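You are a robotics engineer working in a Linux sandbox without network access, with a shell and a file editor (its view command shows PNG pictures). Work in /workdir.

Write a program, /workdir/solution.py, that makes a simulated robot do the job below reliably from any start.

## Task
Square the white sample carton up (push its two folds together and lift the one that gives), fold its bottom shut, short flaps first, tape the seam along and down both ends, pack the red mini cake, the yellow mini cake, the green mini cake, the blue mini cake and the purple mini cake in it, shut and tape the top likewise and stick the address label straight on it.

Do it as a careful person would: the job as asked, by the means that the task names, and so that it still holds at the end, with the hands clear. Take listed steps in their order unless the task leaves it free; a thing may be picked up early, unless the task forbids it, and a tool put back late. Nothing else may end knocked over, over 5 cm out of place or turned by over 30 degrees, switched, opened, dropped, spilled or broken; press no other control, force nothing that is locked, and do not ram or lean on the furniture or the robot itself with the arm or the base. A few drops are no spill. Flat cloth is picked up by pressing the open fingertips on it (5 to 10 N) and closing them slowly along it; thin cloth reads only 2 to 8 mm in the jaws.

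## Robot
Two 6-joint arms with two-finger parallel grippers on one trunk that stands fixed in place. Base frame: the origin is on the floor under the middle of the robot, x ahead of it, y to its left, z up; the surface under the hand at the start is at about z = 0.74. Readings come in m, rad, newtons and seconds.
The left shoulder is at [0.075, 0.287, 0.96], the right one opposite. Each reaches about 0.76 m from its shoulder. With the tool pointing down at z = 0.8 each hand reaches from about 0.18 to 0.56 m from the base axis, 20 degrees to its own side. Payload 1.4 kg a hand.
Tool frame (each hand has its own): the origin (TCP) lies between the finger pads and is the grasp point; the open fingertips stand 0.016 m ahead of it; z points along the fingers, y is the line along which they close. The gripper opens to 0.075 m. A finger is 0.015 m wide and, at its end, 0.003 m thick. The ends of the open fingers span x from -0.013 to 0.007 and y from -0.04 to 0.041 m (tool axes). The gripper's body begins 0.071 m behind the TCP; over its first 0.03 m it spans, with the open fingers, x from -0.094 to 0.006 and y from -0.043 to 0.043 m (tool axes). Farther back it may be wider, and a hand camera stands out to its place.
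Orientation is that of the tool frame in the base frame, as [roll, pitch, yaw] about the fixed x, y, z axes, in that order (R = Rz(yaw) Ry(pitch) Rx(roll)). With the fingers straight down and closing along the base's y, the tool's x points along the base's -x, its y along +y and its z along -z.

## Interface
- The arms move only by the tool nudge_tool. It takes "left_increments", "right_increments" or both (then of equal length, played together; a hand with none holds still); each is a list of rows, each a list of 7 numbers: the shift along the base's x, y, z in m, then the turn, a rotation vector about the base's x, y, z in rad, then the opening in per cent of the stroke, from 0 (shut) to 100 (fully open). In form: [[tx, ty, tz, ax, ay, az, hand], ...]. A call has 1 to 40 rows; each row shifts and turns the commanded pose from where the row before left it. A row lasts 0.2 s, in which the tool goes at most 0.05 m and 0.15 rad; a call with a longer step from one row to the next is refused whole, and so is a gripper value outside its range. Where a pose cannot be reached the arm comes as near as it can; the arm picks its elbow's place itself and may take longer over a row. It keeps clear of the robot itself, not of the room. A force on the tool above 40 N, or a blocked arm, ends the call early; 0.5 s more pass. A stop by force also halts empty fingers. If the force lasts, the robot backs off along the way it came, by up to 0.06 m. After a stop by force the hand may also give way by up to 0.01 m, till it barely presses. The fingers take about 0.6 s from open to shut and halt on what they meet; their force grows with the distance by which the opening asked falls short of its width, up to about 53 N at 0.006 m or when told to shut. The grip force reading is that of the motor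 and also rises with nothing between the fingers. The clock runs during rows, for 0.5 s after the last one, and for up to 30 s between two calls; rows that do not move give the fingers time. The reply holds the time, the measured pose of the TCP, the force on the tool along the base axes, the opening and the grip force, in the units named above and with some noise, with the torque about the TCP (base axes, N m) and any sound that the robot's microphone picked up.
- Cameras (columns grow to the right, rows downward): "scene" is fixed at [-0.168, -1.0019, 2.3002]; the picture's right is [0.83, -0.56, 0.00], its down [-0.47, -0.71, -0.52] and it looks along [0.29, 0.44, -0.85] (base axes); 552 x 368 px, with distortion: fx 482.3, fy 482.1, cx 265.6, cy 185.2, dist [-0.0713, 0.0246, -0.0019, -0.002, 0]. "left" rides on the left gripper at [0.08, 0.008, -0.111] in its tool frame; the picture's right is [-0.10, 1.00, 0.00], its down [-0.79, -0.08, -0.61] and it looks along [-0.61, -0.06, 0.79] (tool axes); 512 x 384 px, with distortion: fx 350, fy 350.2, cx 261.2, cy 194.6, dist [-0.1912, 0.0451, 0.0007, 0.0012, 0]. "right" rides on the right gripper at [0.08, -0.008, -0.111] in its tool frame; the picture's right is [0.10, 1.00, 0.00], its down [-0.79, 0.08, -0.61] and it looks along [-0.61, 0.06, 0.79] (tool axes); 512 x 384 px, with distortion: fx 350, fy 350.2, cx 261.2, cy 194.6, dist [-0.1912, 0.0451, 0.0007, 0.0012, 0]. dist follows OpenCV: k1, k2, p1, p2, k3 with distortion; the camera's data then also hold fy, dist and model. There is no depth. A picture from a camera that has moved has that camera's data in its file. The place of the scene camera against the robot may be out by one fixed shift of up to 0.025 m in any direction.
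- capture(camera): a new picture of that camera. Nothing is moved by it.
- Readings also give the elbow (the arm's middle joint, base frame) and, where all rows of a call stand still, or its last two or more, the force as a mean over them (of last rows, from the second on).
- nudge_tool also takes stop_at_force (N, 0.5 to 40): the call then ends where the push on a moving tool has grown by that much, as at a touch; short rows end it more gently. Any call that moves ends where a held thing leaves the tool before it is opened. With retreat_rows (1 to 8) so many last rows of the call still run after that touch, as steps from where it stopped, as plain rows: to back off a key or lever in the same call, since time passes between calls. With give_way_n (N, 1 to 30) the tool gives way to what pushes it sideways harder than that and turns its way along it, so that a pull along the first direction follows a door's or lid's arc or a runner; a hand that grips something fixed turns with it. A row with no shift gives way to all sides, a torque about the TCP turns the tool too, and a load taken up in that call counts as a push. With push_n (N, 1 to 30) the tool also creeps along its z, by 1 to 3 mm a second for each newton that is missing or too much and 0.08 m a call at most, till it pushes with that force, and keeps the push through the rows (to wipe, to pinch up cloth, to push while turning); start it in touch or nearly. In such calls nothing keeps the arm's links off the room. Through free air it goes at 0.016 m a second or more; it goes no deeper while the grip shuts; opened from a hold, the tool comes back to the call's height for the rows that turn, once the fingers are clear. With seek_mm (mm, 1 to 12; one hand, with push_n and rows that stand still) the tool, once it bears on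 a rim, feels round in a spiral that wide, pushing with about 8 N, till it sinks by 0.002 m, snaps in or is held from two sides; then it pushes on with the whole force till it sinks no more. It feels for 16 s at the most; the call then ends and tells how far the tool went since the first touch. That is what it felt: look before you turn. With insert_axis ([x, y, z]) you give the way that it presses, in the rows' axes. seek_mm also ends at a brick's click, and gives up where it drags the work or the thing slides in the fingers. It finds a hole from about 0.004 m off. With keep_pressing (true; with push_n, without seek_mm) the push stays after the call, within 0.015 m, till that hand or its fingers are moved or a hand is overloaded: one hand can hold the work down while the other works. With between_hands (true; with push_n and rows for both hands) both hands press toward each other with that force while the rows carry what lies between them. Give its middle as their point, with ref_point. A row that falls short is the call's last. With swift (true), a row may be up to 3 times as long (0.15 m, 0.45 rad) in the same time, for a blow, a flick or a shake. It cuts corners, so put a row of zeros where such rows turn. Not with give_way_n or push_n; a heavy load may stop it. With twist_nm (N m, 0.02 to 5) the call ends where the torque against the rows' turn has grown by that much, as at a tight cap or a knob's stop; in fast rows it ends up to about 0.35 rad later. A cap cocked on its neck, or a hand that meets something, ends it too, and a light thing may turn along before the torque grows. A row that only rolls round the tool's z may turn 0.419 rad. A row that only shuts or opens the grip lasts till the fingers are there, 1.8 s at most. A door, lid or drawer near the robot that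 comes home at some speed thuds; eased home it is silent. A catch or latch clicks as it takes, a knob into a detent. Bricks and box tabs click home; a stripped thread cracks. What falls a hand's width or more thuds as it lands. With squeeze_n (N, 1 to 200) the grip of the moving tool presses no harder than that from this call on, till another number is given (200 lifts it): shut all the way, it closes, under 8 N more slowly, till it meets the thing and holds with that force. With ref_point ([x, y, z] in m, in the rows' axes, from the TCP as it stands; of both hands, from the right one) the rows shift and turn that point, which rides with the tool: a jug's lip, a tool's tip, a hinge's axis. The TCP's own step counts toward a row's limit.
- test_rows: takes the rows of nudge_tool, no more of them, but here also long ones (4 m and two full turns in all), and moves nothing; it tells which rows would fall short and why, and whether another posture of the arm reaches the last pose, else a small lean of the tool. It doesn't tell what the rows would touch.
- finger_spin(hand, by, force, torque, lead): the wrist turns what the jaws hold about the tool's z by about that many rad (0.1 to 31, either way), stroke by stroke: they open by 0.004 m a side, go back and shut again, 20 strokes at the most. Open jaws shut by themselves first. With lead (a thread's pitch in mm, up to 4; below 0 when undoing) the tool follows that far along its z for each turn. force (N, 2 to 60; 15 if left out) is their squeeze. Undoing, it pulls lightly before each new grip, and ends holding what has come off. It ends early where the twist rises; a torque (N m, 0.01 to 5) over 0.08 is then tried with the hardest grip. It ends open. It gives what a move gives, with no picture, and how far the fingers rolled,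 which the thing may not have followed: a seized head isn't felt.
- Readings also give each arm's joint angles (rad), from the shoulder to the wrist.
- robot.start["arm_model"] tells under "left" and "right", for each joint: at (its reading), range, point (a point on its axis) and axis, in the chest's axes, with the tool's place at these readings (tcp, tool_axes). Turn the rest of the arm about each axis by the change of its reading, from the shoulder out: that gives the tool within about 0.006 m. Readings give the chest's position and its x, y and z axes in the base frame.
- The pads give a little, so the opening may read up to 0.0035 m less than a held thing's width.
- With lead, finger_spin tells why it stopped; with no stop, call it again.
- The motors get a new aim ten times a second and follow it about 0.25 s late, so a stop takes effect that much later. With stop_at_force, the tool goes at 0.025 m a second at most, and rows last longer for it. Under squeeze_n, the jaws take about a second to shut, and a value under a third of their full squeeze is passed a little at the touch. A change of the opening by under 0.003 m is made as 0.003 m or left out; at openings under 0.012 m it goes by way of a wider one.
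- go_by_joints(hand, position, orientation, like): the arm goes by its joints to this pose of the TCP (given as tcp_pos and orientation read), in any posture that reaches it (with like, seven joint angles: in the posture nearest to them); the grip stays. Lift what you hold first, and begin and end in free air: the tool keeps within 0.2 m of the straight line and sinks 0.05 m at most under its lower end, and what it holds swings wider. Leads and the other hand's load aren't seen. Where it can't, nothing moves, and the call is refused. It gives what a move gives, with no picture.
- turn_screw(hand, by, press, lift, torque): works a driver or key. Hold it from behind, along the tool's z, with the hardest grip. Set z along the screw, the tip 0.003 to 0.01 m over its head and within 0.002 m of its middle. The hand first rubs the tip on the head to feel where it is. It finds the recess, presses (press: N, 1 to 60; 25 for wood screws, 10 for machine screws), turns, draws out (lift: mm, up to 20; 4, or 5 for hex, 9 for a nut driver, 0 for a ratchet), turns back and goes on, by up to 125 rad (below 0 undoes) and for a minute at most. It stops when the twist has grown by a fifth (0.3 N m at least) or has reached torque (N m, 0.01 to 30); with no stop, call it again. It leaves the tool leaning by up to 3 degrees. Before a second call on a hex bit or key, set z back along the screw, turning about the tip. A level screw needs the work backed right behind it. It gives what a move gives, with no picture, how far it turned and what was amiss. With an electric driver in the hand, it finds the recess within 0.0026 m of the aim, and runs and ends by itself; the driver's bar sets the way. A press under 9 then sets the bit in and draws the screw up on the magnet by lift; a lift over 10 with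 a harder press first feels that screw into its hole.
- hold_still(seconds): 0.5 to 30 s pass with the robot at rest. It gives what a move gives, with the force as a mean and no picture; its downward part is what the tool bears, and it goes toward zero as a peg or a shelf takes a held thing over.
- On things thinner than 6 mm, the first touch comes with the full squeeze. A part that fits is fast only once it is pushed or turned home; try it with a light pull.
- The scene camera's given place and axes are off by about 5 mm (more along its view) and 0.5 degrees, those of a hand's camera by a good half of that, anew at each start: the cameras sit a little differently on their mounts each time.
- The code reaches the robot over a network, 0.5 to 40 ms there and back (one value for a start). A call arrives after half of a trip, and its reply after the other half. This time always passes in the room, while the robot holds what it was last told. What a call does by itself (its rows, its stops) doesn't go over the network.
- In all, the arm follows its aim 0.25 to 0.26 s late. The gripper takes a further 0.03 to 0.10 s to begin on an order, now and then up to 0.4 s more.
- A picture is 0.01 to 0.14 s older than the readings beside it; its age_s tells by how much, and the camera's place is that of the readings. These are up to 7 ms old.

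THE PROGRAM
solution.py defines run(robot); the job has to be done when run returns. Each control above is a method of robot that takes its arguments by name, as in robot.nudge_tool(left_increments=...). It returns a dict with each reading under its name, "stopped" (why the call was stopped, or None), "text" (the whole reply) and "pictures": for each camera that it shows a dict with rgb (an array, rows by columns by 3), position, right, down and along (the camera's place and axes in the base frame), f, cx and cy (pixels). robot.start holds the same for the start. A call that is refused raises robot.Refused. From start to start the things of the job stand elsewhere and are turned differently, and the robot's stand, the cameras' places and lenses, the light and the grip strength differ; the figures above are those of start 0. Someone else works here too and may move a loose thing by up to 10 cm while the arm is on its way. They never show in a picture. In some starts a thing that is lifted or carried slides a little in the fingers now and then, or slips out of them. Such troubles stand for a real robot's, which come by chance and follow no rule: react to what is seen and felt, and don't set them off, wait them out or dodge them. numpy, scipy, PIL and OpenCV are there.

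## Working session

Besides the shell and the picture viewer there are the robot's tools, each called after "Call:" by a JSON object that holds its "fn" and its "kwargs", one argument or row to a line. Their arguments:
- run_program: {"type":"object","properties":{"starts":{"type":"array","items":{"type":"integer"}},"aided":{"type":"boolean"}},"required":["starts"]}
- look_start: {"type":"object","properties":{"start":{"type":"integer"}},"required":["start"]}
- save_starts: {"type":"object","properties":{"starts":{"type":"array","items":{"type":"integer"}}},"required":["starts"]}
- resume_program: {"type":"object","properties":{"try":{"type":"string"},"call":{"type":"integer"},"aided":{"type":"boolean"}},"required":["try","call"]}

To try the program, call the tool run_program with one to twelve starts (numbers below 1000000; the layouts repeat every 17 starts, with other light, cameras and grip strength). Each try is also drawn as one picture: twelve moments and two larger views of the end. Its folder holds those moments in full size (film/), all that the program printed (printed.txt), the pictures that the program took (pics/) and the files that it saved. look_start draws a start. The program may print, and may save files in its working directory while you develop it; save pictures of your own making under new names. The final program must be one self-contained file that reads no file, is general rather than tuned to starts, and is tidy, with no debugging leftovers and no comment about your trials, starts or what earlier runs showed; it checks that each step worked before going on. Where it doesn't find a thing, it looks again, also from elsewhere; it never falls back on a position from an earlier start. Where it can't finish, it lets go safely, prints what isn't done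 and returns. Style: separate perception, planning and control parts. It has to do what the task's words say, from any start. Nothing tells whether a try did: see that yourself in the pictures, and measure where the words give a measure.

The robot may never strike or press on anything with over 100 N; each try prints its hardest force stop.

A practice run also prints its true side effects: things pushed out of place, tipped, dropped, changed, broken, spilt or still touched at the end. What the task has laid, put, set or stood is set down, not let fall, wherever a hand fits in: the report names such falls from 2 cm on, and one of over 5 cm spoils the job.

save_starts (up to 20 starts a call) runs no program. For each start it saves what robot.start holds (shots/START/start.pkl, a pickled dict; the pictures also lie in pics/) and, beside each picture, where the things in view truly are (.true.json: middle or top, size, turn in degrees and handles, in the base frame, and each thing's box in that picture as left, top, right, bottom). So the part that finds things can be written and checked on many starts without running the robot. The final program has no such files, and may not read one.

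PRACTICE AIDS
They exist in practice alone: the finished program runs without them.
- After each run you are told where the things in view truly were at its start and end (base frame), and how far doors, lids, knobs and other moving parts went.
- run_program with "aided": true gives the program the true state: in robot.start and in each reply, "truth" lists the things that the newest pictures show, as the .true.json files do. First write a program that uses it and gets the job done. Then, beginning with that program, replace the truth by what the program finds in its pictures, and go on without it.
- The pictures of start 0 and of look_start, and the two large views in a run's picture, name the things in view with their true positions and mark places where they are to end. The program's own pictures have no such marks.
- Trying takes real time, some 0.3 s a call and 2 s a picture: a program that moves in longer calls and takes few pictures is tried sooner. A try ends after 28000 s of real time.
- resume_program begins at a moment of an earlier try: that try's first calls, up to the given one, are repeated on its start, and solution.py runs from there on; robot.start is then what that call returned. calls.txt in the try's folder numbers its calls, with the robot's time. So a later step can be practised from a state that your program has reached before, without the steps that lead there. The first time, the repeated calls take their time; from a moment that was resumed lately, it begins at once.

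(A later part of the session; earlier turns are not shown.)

```bash
cd /workdir/dev; cat plans.py
```

```text
from mover import *


# =====================================================================================
# Planning: the motions of each step
# =====================================================================================
STEEP = ATTITUDES[ATTITUDES[:, 2, 2] < -0.75]
FLAP_ENTRY, PINCH_OPENING, OFF_FLAP = 0.052, 0.035, pose((0, 0, 0.046))
STANDING = ("feeder", "bench", "board", "trunk")
STANDING_YAW, FOLDING_YAW, TAPING_YAW = -70 * DEG, -59 * DEG, -53 * DEG


def plan_view(arms, hand, target, direction, distance=0.42):
    """A pose from which the hand's camera looks at the target, as nearly as can be along the direction."""
    sight = unit(vec(-0.47, -0.046 * SIDE[hand], 0.88))
    options = []
    for reach in (distance, distance - 0.07):
        poses = poses_at([target], ATTITUDES, vec(0.08, 0, -0.111) + reach * sight)[0]
        options.append(poses[ATTITUDES @ sight @ unit(direction) > 0.6])
    poses = np.concatenate(options)
    merits = arms.merits(hand, poses, STROKE, alone=False, ends=0) - 0.1
    other, radii = arms.spheres(OTHER[hand], arms.aimed(OTHER[hand]))
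    eyes = poses[:, :3, 3] + poses[:, :3, :3] @ vec(0.08, 0, -0.111)
    line = eyes[:, None] + np.linspace(0.1, 0.7, 7)[:, None] * (target - eyes)[:, None]
    hidden = np.clip(0.05 - gaps_between((line, np.zeros(7)), (other, radii)), 0, 0.1)
    swing = np.abs(arms.model[hand].rough_joints(poses) - arms.posture(hand)).max(1)
    liking = 0.4 * poses[:, :3, :3] @ sight @ unit(direction) - 0.025 * swing - 2 * hidden + 0.3 * np.linalg.norm(eyes - target, axis=1)
    return best(poses, merits, "look", 0.2, np.where(merits > 0, liking, -9))


def plan_drag(arms, carton, goal, spots):
    """Closed fingertips on spots of the carton's upper side, and their paths as they take it to the goal."""
    cartons = [carton.moved_to(between(carton.T, goal, part)) for part in np.linspace(0, 1, 4)]
    poses = {hand: poses_at([c.at(*spot) for c in cartons], STEEP) for hand, spot in spots.items()}
    merits = {hand: [np.minimum(arms.merits(hand, row, 0, ("carton", "table"), c.blocks(), ends=4), -0.62 - STEEP[:, 2, 2])
                     for row, c in zip(poses[hand], cartons)] for hand in spots}
    if len(spots) == 2:
        return smoothest_pair(arms, poses, merits, 0)
    path, merit = smoothest(poses["right"], merits["right"])
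    return {"right": path}, merit


def clearance(arms, points, names):
    """The least distance between points and the named things."""
    return min(block.distance(points).min() for name in names for block in arms.things[name].blocks())


def fold_tool(hand, flat, along_wall, height):
    """A closed fingertip on the middle line of the flat carton, measured from the middle of its lower long wall."""
    place, yaw = footing(flat)
    u, tilt = heading(yaw), {"left": 32, "right": 25}[hand] * DEG
    return placed(frame(SIDE[hand] * u * np.sin(tilt) - EZ * np.cos(tilt), x=cross(u, EZ)), TIP, tf(on_table(place, yaw), (along_wall, 0, height)))


def on_arc(flat, angle):
    """The right hand on the carton's right fold when the short walls stand at this angle (degrees)."""
    return fold_tool("right", flat, LENGTH / 2 + 0.169 * np.cos(angle * DEG), 0.002 + 0.169 * np.sin(angle * DEG))


def squaring_poses(flat):
    return {"left": np.array([fold_tool("left", flat, *spot) for spot in ((-0.132, 0.05), (-0.115, 0.004), (-0.16, 0.04), (-0.24, 0.12))]),
            "right": np.array([fold_tool("right", flat, 0.32, height) for height in (0.007, 0.05)] + [on_arc(flat, angle) for angle in (20, 60, 100, 138)])}


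def squaring_sweep(flat):
    return np.concatenate([lying_carton(*footing(flat), shear * DEG).points() for shear in (88, 0, -48)])


def standing_site(arms, yaw):
    """The pose on the table at which the standing carton is best worked on."""
    sites = [on_table((x, y), yaw) for x in np.arange(0.42, 0.475, 0.01) for y in np.arange(-0.26, -0.155, 0.01)]
    outline, merits = Carton(pose(TOP * EZ)).points(), []
    for site in sites:
        points = tf(site, outline)
        merits.append(10 * min(clearance(arms, points, STANDING), arms.things["bench"].inside(points).min() + 0.06))
    return best(sites, merits, "stand the carton", 0.25, [-norm(site[:2, 3] - (0.445, -0.222)) for site in sites])


def plan_squaring_site(arms, flat, enough):
    """The flat carton at the nearest place where it can be squared and then stood up; where it lies, if that has merit enough."""
    here, movable = footing(flat), [name for name in arms.things if name not in (*STANDING, "table")]
    sites = [here] + [(vec(x, y), yaw * DEG) for x in np.arange(0.35, 0.5, 0.02) for y in np.arange(-0.25, -0.16, 0.02) for yaw in (-100, -90, -80)]
    sites.sort(key=lambda site: norm(site[0] - here[0]) + 0.2 * abs(site[1] - here[1]))
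    stand, found = standing_site(arms, STANDING_YAW), (-9, flat)
    with arms.supposing(dict.fromkeys(movable)):
        for place, yaw in sites:
            there = lying_carton(place, yaw, FLAT)
            merit = 10 * min(clearance(arms, squaring_sweep(there), STANDING), arms.things["bench"].inside(np.r_[place, 0]) - 0.08)
            for hand, poses in squaring_poses(there).items():
                if merit > found[0]:
                    merit = min(merit, arms.merits(hand, poses, 0, ("table",)).min())
            if merit > found[0]:
                merit = min(merit, plan_stand_up(arms, lying_carton(place, yaw, 0), stand, HEIGHT / 2 + FLAP)[2] + 0.02)
            if merit > found[0]:
                found = (merit, there)
            if merit > (enough if place is here[0] else 0.13):
                break
    require(found[0], "square the carton")
    return flat if separation(found[1], flat) < 0.012 else found[1]


def squaring_zone(arms, flat, there):
    """Points that the carton and the hands pass as it is brought to its site, squared and stood up."""
    way = [flat.moved_to(between(flat.T, there.T, part)).points() for part in (0.33, 0.66) if there is not flat]
    hands = [arms.spheres(hand, poses, 0) for hand, poses in squaring_poses(there).items()]
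    hands = [(centres - radii[:, None] * EZ).reshape(-1, 3) for centres, radii in hands]
    stands = [Carton(raised(standing_site(arms, yaw), TOP)).points() for yaw in (STANDING_YAW, TAPING_YAW)]
    return np.concatenate([squaring_sweep(there)] + way + hands + stands)


def plan_stand_up(arms, carton, site, foot):
    """The right hand's path as it holds the upper flap and rolls the lying carton onto its far end, which is `foot`
    from the middle. Returns the pose that meets the flap, the path, its merit and the carton at the end."""
    corner, apex = vec(0, -(WIDTH + CARD) / 2, -foot), np.arctan2(foot + 0.05, 0.175)
    first, yaw, last = azimuth(carton.T[:3, 0]), azimuth(site[:3, 0]), tf(site, (0, corner[1], 0))
    start = tf(pose((*carton.T[:2, 3], TABLE_Z - corner[1]), lying(first)), corner)
    tips = np.r_[np.linspace(0, apex, 5), np.linspace(apex, PI / 2, 5)[1:]]
    cartons = [carton.moved_to(placed(lying(first + (yaw - first) * part) @ rx(-tip), corner, start + (last - start) * part))
               for tip, part in zip(tips, np.minimum(1, tips / apex))]
    slopes = np.arange(0, 125, 5) * DEG
    grips = np.array([pose((0, side, 0.065), frame(vec(0, np.sin(slant * DEG), -np.cos(slant * DEG)), y=flip * EX))
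                      for side in (-0.04, 0, 0.04) for slant in range(-45, 46, 15) for flip in (1, -1)])
    merits = np.full((len(tips), len(grips), len(slopes)), -1.0)
    for row, c, tip in zip(merits, cartons, tips):
        lead = np.interp(tip, [0, apex, PI / 2], [0, 18 * DEG, -25 * DEG])
        fit = (slopes - tip > lead - 1e-6) & (slopes - tip < (31 if tip == 0 else 46) * DEG)
        flaps = np.array([c.flap(FAR_FLAP, tip - slope) for slope in slopes[fit]])
        row[:, fit] = arms.merits("right", flaps[None] @ grips[:, None], 0.02, ("carton",), c.blocks((FAR_FLAP,)), ends=6)
    meets = np.array([[pose((carton.flap(FAR_FLAP) @ grip)[:3, 3], (cartons[0].flap(FAR_FLAP, -slope) @ grip)[:3, :3]) for slope in slopes[:7]]
                      for grip in grips])
    for back in (0, FLAP_ENTRY):
        merits[0, :, :7] = np.minimum(merits[0, :, :7], arms.merits("right", drawn_back(meets, back), 0.05, ("carton",)) - 0.05)
    leaving = drawn_back(np.array([cartons[-1].flap(FAR_FLAP, PI / 2 - slope) for slope in slopes])[None] @ grips[:, None], 0.045)
    merits[-1] = np.minimum(merits[-1], arms.merits("right", leaving, 0.05, ("carton",)) + 0.05)
    k, chosen, merit = roomiest(merits, 6)
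    return meets[k, chosen[0]], [c.flap(FAR_FLAP, tip - slopes[j]) @ grips[k] for c, tip, j in zip(cartons, tips, chosen)], merit, cartons[-1]


def plan_lay_down(arms, carton):
    """The right fingertip presses beside the far top edge of the upside-down carton, tips it beyond its balance and lets it down
    by sliding up its face. Returns the path, its merit and the lying carton."""
    foot, spot = vec(0, (WIDTH + CARD) / 2, -HEIGHT / 2 - FLAP), vec(0, 0.066, TOP)
    cartons = [carton.moved_to(carton.T @ placed(rx(-tip * DEG), foot, foot)) for tip in (0, 12, 24, 35, 46, 56, 64, 90)]
    points = [c.at(*spot) for c in cartons[:5]]
    poses = poses_at(points + [points[-1] + rise * EZ for rise in (0.03, 0.06, 0.11)], ATTITUDES)
    merits = [np.minimum(arms.merits("right", row, 0, ("carton",), c.blocks(), ends=6), -ATTITUDES[:, :, 2] @ c.T[:3, 2] - upright)
              for row, c, upright in zip(poses, cartons, (0.65, 0.6, 0.5, 0.3, 0.1, -1, -1, -1))]
    return (*smoothest(poses, merits), cartons[-1].other_end())


def plan_turning_site(arms, carton):
    """The upside-down carton at the nearest place where it can be laid down and then stood on its bottom."""
    others = [name for name in arms.things if name not in ("carton", "table")]
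    sites = [carton] + [carton.moved_to(pose((x, y, carton.T[2, 3]), rz(yaw * DEG)))
                        for x in np.arange(0.33, 0.47, 0.025) for y in np.arange(-0.36, -0.2, 0.03) for yaw in (-70, -82, -94)]
    sites.sort(key=lambda site: separation(site, carton))
    stand, found = standing_site(arms, STANDING_YAW), (-9, carton)
    for site in sites:
        sweep = np.concatenate([site.points(), site.points() + 0.19 * site.T[:3, 1]])
        merit = 10 * min(clearance(arms, sweep, others), arms.things["bench"].inside(sweep).min() + 0.06)
        if merit > found[0]:
            _, laying, lying_down = plan_lay_down(arms, site)
            merit = min(merit, laying)
        if merit > found[0]:
            merit = min(merit, plan_stand_up(arms, lying_down, stand, TOP)[2])
        if merit > found[0]:
            found = (merit, site)
        if merit > (0.05 if site is carton else 0.15):
            break
    require(found[0], "turn the carton over")
    return carton if separation(found[1], carton) < 0.015 else found[1]


def flap_grips(key, leans=(0,)):
    """Pinches of a flap's free edge in the flap's frame, by (manner, slant along the edge)."""
    half = (WIDTH, LENGTH)[key[1]] / 2 - 0.025
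    return np.array([[placed(ry(lean * DEG) @ frame(vec(0, np.sin(slant), -np.cos(slant)), y=flip * EX), TIP, (0, side, 0.06))
                      for slant in np.arange(-80, 81, 10) * DEG] for side in np.linspace(-half, half, 7) for flip in (1, -1) for lean in leans])


def pinch_merits(arms, hand, key, grips, cartons, loose):
    """Merits of pinches for holding a flap in all these states of the carton, and for coming and going in the loose ones."""
    return np.min([arms.merits(hand, c.flap(key) @ grips, 0.004, ("carton",), c.blocks((key,))) for c in cartons] +
                  [arms.merits(hand, c.flap(key) @ shift @ grips, PINCH_OPENING, ("carton",), c.blocks((key,)), ends=0)
                   for c in loose for shift in (np.eye(4), OFF_FLAP)] +
                  [arms.merits(hand, loose[0].flap(key) @ grips, 0.004, ("carton",), loose[0].blocks(), ends=12)], 0)


def plan_spread(arms, carton, site, angle):
    """Both hands' paths as they hold the long flaps, slide the carton to the site and bend the flaps outward,
    their merit, and the carton as they leave it."""
    there = Carton(raised(site, carton.T[2, 3] - TABLE_Z), carton.flaps)
    cartons = [carton, there] + [there.folded({key: part * angle for key in LONG_FLAPS}) for part in (0.5, 1)]
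    poses, merits = {}, {}
    for hand, key in zip(SIDE, (FAR_FLAP, NEAR_FLAP)):
        grips = flap_grips(key, (0, 10)).reshape(-1, 4, 4)
        flaps = [carton.flap(key) @ OFF_FLAP] + [c.flap(key) for c in cartons] + [cartons[2].flap(key) @ OFF_FLAP]
        poses[hand], merits[hand] = np.array(flaps)[:, None] @ grips, pinch_merits(arms, hand, key, grips, cartons, cartons[::2])
    return (*best_pair(arms, poses, merits, PINCH_OPENING), cartons[2])


def plan_slide(arms, carton, site):
    """A hand, its path as it holds a long flap and slides the carton to the site, and the carton there."""
    there, options = carton.moved_to(raised(site, carton.T[2, 3] - TABLE_Z)), []
    for hand, key in itertools.product(SIDE, LONG_FLAPS):
        grips = flap_grips(key).reshape(-1, 4, 4)
        merits = pinch_merits(arms, hand, key, grips, [carton, there], [carton, there])
        k = np.argmax(np.minimum(merits, 0.12) + 0.01 * merits - 0.2 * np.abs(grips[:, 1, 3]))
        flaps = (carton.flap(key) @ OFF_FLAP, carton.flap(key), there.flap(key), there.flap(key) @ OFF_FLAP)
        options.append(((hand, [T @ grips[k] for T in flaps], there), merits[k]))
    return best(*zip(*options), "slide the carton")


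def plan_fold(arms, hand, carton, key, last, beside=None):
    """One hand folds a flap to the last angle (degrees): it pinches it and rolls it most of the way, then opens and presses on
    with the outer fingertip. Returns the poses of the pinch, the steps of the roll and those of the fingertip."""
    def at(angle):
        return carton.folded({key: angle * DEG})

    grips, (rolled, force) = flap_grips(key), (62, 4.5) if key in LONG_FLAPS else (55, 3)
    pinched = [at(angle) for angle in (carton.flaps[key] / DEG, carton.flaps[key] / DEG / 2 + 12, 24, 45, rolled)]
    stages = [(rolled + 7, 12, 0.02), (rolled + 13, 38, 0.034), (rolled / 2 + 54, 70, 0.04), (last, 95, 0.04)]
    merits, steps = [pinch_merits(arms, hand, key, grips, pinched, pinched[:1])], []
    for angle, lag, opening in stages:
        tips = TIP + grips[..., 0, 1, None] * opening / 2 * EY
        poses = np.array([[at(angle).flap(key) @ placed(ry(lag * DEG) @ grip[:3, :3], tip, tf(grip, TIP) + CARD / 2 * EX)
                           for grip, tip in zip(*row)] for row in zip(grips, tips)])
        merits.append(arms.merits(hand, poses, opening, ("carton",), at(angle).blocks((key,) * (lag < 60)), ends=4))
        steps.append((poses, tips, opening))
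    if beside is not None:
        merits[-1] = kept_apart(arms, hand, poses, merits[-1], opening, beside)
    k, slants, merit = roomiest(np.array(merits), 2)
    require(merit, "fold a flap")
    return ([T @ grips[k, slants[0]] for T in (carton.flap(key) @ OFF_FLAP, carton.flap(key))],
            [Step(c.flap(key) @ grips[k, slants[0]], -force * EZ) for c in pinched[1:]],
            [Step(poses[k, j], -5.3 * EZ, tips[k, j], opening) for (poses, tips, opening), j in zip(steps, slants[1:])])


def plan_trapping(arms, carton):
    """The folds of the left short flap by the right hand, which stays on it, and of the far flap over it by the left hand."""
    far = plan_fold(arms, "left", carton.folded({LEFT_FLAP: PI / 2}), FAR_FLAP, 90)
    centres, radii = arms.spheres("left", far[0] + [step.T for step in far[1][:3]], PINCH_OPENING)
    edge = carried(carton.flap(FAR_FLAP, 48 * DEG), balls((0, -0.12, 0.08), (0, 0.12, 0.08), 0.012, 13))
    beside = np.concatenate([centres, np.tile(edge[:, :3], (len(centres), 1, 1))], 1), np.r_[radii, edge[:, 3]]
    return plan_fold(arms, "right", carton, LEFT_FLAP, 100, beside), far


def plan_crease(arms, hand, carton, key, last):
    """Open fingers astride a wall: the inner one presses the folded flap down, then they close on both up to the last angle. Returns the steps."""
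    grips, merits, steps = flap_grips(key), [], []
    for angle, gap, force in ((45, 0.02, 0), (75, 0.012, 2), (95, 0.01, 3.5), (115, 0.008, 3.5), (132, 0.002, 4), (143, 0, 3), (last, 0, 2)):
        inner = ry(-angle * DEG) @ vec(CARD / 2, 0, 0.058)
        opening = CARD / 2 + gap - inner[0]
        poses = carton.hinge(*key) @ pose(inner + vec(opening / 2, 0, -0.06)) @ grips
        merits.append(np.minimum(arms.merits(hand, poses, opening, ("carton",), carton.folded({key: PI}).blocks((key,), (key,)), ends=4),
                                 -0.55 - grips[..., 2, 2]))
        steps.append((poses, force, opening))
    k, (j,), merit = roomiest(np.min(merits, 0)[None])
    require(merit, "crease a flap")
    return [Step(poses[k, j], -force * EZ, opening=opening) for poses, force, opening in steps]


def presses(arms, hand, carton, spots, opening=0.0, alone=True):
    """Poses of fingertips that press on spots of the shut carton, and their merits; open ones stand astride the seam."""
    u, v, up = carton.T[:3, :3].T
    attitudes = ATTITUDES[ATTITUDES[:, 2, 2] < -0.55]
    if opening:
        attitudes = np.array([frame(u * np.sin(lean) - up * np.cos(lean), y=flip * v) for lean in np.arange(-30, 60, 5) * DEG for flip in (1, -1)])
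    poses = poses_at([carton.at(x, y, TOP + 0.002) for x, y in spots], attitudes).reshape(-1, 4, 4)
    top = [Block(carton.T, (-END, END), (-WIDTH / 2, WIDTH / 2), (-TOP, TOP))]
    return poses, np.minimum(*(arms.merits(hand, T, opening, ("carton",), top, alone, ends=4) for T in (poses, pose(0.05 * EZ) @ poses)))


def plan_press(arms, hand, carton, along_seam, opening=0.0, alone=True):
    poses, merits = presses(arms, hand, carton, [(along_seam, 0)], opening, alone)
    return best(poses, merits, "press on the carton", 0.25, -0.03 * poses[:, 2, 2])


def gun_grip(slant, along_handle, flip, lean=0):
    """The tool on the handle of the lying gun, slanted along it and leaning across it (degrees)."""
    return pose((along_handle, 0.033, -0.007), rx(-lean * DEG) @ frame(vec(np.sin(slant * DEG), 0, -np.cos(slant * DEG)), x=flip * EX))


TAPING_GRIP = gun_grip(12, -0.188, 1)
CARRYING_GRIPS = np.array([TAPING_GRIP] + [gun_grip(slant, along_handle, -1, lean) for lean in (0, 7, 14, 21)
                                           for slant, along_handle in ((10, -0.215), (25, -0.2), (40, -0.195))])


def gun_merits(arms, gun, grips):
    poses = gun.T @ grips
    return np.minimum(*(arms.merits("right", T, 0.045, ("gun", "table"), gun.blocks()[:2]) for T in (poses, pose(0.06 * EZ) @ poses)))


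def gun_upright(carton, x, z, raised):
    """The gun with its roller at (x, z) on the seam's plane, rolling toward -x, the handle raised so many degrees from that way."""
    ahead = -unit(carton.T[:3, 0] * vec(1, 1, 0))
    return pose(carton.at(x, 0, z), frame(cross(EZ, ahead), x=-np.cos(raised * DEG) * ahead - np.sin(raised * DEG) * EZ))


def cake_grips(tilts, yaws):
    """Poses of the tool in a cake's frame: the fingers close level, and the tool tilts about that line."""
    return np.array([pose((0, 0, 0.029), rz(yaw * DEG) @ ry(tilt * DEG) @ FINGERS_DOWN) for tilt in tilts for yaw in yaws])


CAKE_OPENING, CAKE_TILTS, CAKE_YAWS = 0.075, (-50, -40, -30, -20, -10, 0, 10, 20), range(0, 360, 15)
CAKE_SPOTS = ((-0.076, -0.08, 0.04), (-0.076, -0.08, -0.04), (-0.012, -0.028, 0.04), (-0.012, -0.028, -0.04), (0.028, 0.012, 0))


def cake_merits(arms, hand, name, T):
    """Merits by (tilt, yaw) of the grips on a cake that stands at T."""
    poses = T @ cake_grips(CAKE_TILTS, CAKE_YAWS)
    table = np.minimum(*(arms.merits(hand, P, CAKE_OPENING, (name,), ends=0) * 1.5 for P in (pose(0.008 * EZ) @ poses, pose(0.06 * EZ) @ poses)))
    return table.reshape(len(CAKE_TILTS), -1)


def later_merit(arms, name, T):
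    """The merit of the best grip of either hand on a cake at T, once the open carton stands at its site."""
    with arms.supposing({"carton": ready_to_pack(standing_site(arms, FOLDING_YAW))}):
        return max(cake_merits(arms, hand, name, T).max() for hand in SIDE)


def hemmed_in(arms, name):
    """Whether a cake had better be fetched before the carton stands in the way."""
    T = arms.things[name].T
    return later_merit(arms, name, T) < min(0.12, max(cake_merits(arms, hand, name, T).max() for hand in SIDE) - 0.02)


def plan_cake_move(arms, name, zone, tilts=None):
    """A free spot for a cake clear of the zone's points, where it can be taken again (given tilts: by the right hand with one of them).
    Returns the hand that carries it there, the tilt of its grip and its pose at the spot."""
    cake, others = arms.things[name], [other for other in arms.things if other not in (name, "table")]
    spots = [on_table((x, y)) for x in np.arange(0.22, 0.62, 0.025) for y in np.arange(-0.1, 0.34, 0.025)]
    spots = [T for T in spots if arms.things["bench"].inside(T[:3, 3]) > 0.05 and cake.moved_to(T).blocks()[0].distance(zone).min() > 0.02
             and clearance(arms, raised(T, 0.02)[None, :3, 3], others) > Cake.RADIUS + 0.022]
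    spots.sort(key=lambda T: norm(T[:2, 3] - (0.33, -0.1)) + 0.3 * norm(T[:3, 3] - cake.T[:3, 3]))
    taking, found = {hand: cake_merits(arms, hand, name, cake.T).max(1) for hand in SIDE}, (-9,)
    for T in spots:
        for hand in [hand for hand in SIDE if taking[hand].max() > found[0]]:
            setting = cake_merits(arms, hand, name, T)
            merits = np.minimum(np.minimum(taking[hand], setting.max(1)), 0.15) - 0.0002 * np.abs(CAKE_TILTS)
            retaking = later_merit(arms, name, T) - 0.05 if tilts is None else cake_merits(arms, "right", name, T)[tilts].max()
            merit, tilt = min(merits.max(), retaking), merits.argmax()
            if merit > found[0]:
                found = (merit, hand, tilt, T @ cake_grips([CAKE_TILTS[tilt]], CAKE_YAWS)[setting[tilt].argmax()])
        if found[0] > 0.08:
            break
    require(found[0], "move the %s cake" % name)
    return found[1:]


def plan_packing(arms, carton, number):
    """For each tilt of the grip, the right hand's roomiest way to lower a cake into the carton and slide it along the floor to the
    spot of that number. Returns paths of the tool and their merits."""
    first, last, y = CAKE_SPOTS[number]
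    leans = np.array([pose((0, 0, 0.02 + 0.022 * np.sin(lean * DEG)), expm(heading(way) * lean * DEG)) @ pose((0, 0, -0.02))
                      for lean, count in ((0, 1), (8, 6), (15, 8)) for way in np.arange(count) * 2 * PI / count])
    held = leans[None] @ cake_grips(CAKE_TILTS, CAKE_YAWS)[:, None]
    paths = np.array([carton.T @ pose(vec(*place) + FLOOR * EZ) @ held for place in (
        (0.7 * first, 0, 0.12), (first, y, 0.052), (first, y, 0.006), (last, y, 0.004), (last, y, 0.04))])
    beside = carton.blocks([key for key in carton.flaps if key[0] == -1])
    beside += [Drum(carton.T @ pose((*spot[1:], FLOOR)), Cake.RADIUS + 0.002, (0, Cake.HEIGHT)) for spot in CAKE_SPOTS[:number]]
    merits = np.min([arms.merits("right", poses, 0.066, ("carton", *COLOURS), beside, ends=0) for poses in paths], 0)
    merits = (np.minimum(merits, 0.25) + leans[:, 2, 2] - 1).reshape(len(CAKE_TILTS), -1)
    return paths.reshape(len(paths), len(merits), -1, 4, 4).swapaxes(0, 1)[np.arange(len(merits)), :, merits.argmax(1)], merits.max(1)


LABEL_GRIPS = np.array([pose((0.001 - Feeder.LABEL[0] / 2, 0, 0), frame(rz(skew * DEG) @ ry(pitch * DEG) @ EX, y=flip * EZ))
                        for skew in (0, -15, 15, -30, 30) for pitch in (20, 30) for flip in (1, -1)])


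def label_on(carton, back=0.0, height=0.0, pitch=0.0):
    """The frame of the label as it is brought onto the middle of the carton's top, held at its left end."""
    half = Feeder.LABEL[0] / 2
    return carton.T @ pose((-half - 0.015 - back, 0, TOP + height), ry(pitch * DEG)) @ pose((half, 0, 0))


def plan_gun_move(arms, gun, places, liking, taping=False):
    """A grip on the gun and one of the places (guns) to put it; for taping, one where the taping grip fits."""
    others = [name for name in arms.things if name not in ("gun", "table")]
    first, found = gun_merits(arms, gun, CARRYING_GRIPS), (-9, None, None)
    for k in np.argsort(-np.asarray(liking)):
        place = places[k]
        merit = 10 * min(clearance(arms, place.points(), others), arms.things["bench"].inside(tf(place.T, Gun.CENTRE)) - 0.05)
        if merit > found[0]:
            merits = gun_merits(arms, place, CARRYING_GRIPS)
            both = np.minimum(first, merits)
            chosen = np.argmax(np.minimum(both, 0.06) + 0.01 * both - 0.2 * np.abs(CARRYING_GRIPS[:, 2, 1]))
            merit = min(merit, merits[chosen] + 0.03, merits[0] if taping else 9)
            if merit > found[0] and first[chosen] > -0.04:
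                found = (merit, CARRYING_GRIPS[chosen], place)
        if found[0] > 0.08:
            break
    require(found[0], "move the tape gun")
    return found[1:]


def gun_places(yaws):
    return [Gun.lying_at((x, y), yaw * DEG) for x in np.arange(0.36, 0.53, 0.02) for y in np.arange(-0.72, -0.55, 0.02) for yaw in yaws]


WALL_RUN, TOP_RUN = END + Gun.ROLLER, TOP + Gun.ROLLER
TAPE_PATH = [
    # roller x, z; least and most raise of the handle; force along x, z
    (WALL_RUN + 0.035, TOP - 0.047, 115, 135, 0, 0),
    (WALL_RUN + 0.012, TOP - 0.047, 115, 135, 0, 0),
    (WALL_RUN + 0.004, TOP - 0.047, 115, 135, 0, 0),
    (WALL_RUN, TOP - 0.047, 115, 135, -6, 0),
    (WALL_RUN, TOP - 0.03, 115, 135, -6, 1),
    (WALL_RUN, TOP - 0.014, 110, 130, -6, 1),
    (WALL_RUN, TOP - 0.012, 110, 130, -0.7, 1),
    (WALL_RUN, TOP_RUN + 0.001, 105, 120, 0, 1),
    (END - 0.001, TOP_RUN + 0.003, 95, 110, -0.5, 0),
    (END - 0.007, TOP_RUN, 90, 105, -0.5, -8),
    (END - 0.05, TOP_RUN, 80, 100, -1, -10),
    (0.03, TOP_RUN, 80, 100, -1, -11),
    (-0.02, TOP_RUN, 70, 95, -1, -11),
    (-0.065, TOP_RUN, 60, 90, -1, -11),
    (-0.095, TOP_RUN, 50, 75, -1, -9),
    (-END + 0.01, TOP_RUN, 45, 60, -0.5, -8),
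    (-END + 0.006, TOP_RUN, 35, 50, -0.5, -1),
    (-WALL_RUN - 0.006, TOP_RUN, 30, 40, -1, 0),
    (-WALL_RUN - 0.006, TOP - 0.004, 25, 35, -0.5, -0.5),
    (-WALL_RUN - 0.003, TOP - 0.013, 25, 35, 0, -0.7),
    (-WALL_RUN, TOP - 0.014, 25, 35, 6, -0.7),
    (-WALL_RUN, TOP - 0.03, 25, 30, 6, -0.7),
    (-WALL_RUN, TOP - 0.04, 25, 30, 6, -0.7),
    (-WALL_RUN, TOP - 0.047, 25, 30, 6, -0.7)]
HAND_OVER, HOLDING_FORCE = 11, 17


def plan_taping(arms, carton, grip):
    """The raise of the gun's handle (degrees) at each point of the tape's path, and the least merit."""
    raises = np.arange(25, 140, 5)
    merits = []
    for x, z, least, most, _, _ in TAPE_PATH:
        row = arms.merits("right", [gun_upright(carton, x, z, raised) @ grip for raised in raises], 0.022, ("carton", "gun"), ends=0)
        merits.append([np.where((raises >= least) & (raises <= most), np.minimum(row, 0.25) - 0.0005 * np.abs(raises - (least + most) / 2), -1)])
    _, chosen, merit = roomiest(np.array(merits), 6)
    return raises[chosen], merit


def plan_hold(arms, carton, steps):
    """A fingertip of the left hand that holds the carton down beside the gun's steps, no nearer to the edge than it has to be.
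    The robot keeps the commanded postures apart, so these need room as well as the true ones."""
    poses, merits = presses(arms, "left", carton, [(x, y) for x in (-0.098, -0.08) for y in (0.046, 0.054, 0.061, 0.068)])
    centres, radii = arms.spheres("right", [step.T for step in steps], 0.022)
    merits = kept_apart(arms, "left", poses, merits, 0, (centres, radii + 0.008))
    require(merits.max(), "hold the carton")
    chosen = np.argsort(-merits)[:min(250, np.sum(merits > -0.05))]
    poses, (centres, radii) = poses[chosen], arms.commanded_spheres("right", steps, 0.022)
    own = arms.commanded_spheres("left", [Step(T, -HOLDING_FORCE * EZ) for T in poses], 0)
    merits = np.minimum(merits[chosen], 10 * np.min([gaps_between(own, (row[None], radii + 0.028)) for row in centres], 0))
    return best(poses, merits, "hold the carton", 0.14, -0.03 * poses[:, 2, 2] - 4 * (poses @ np.r_[TIP, 1])[:, :3] @ carton.T[:3, 1])
```

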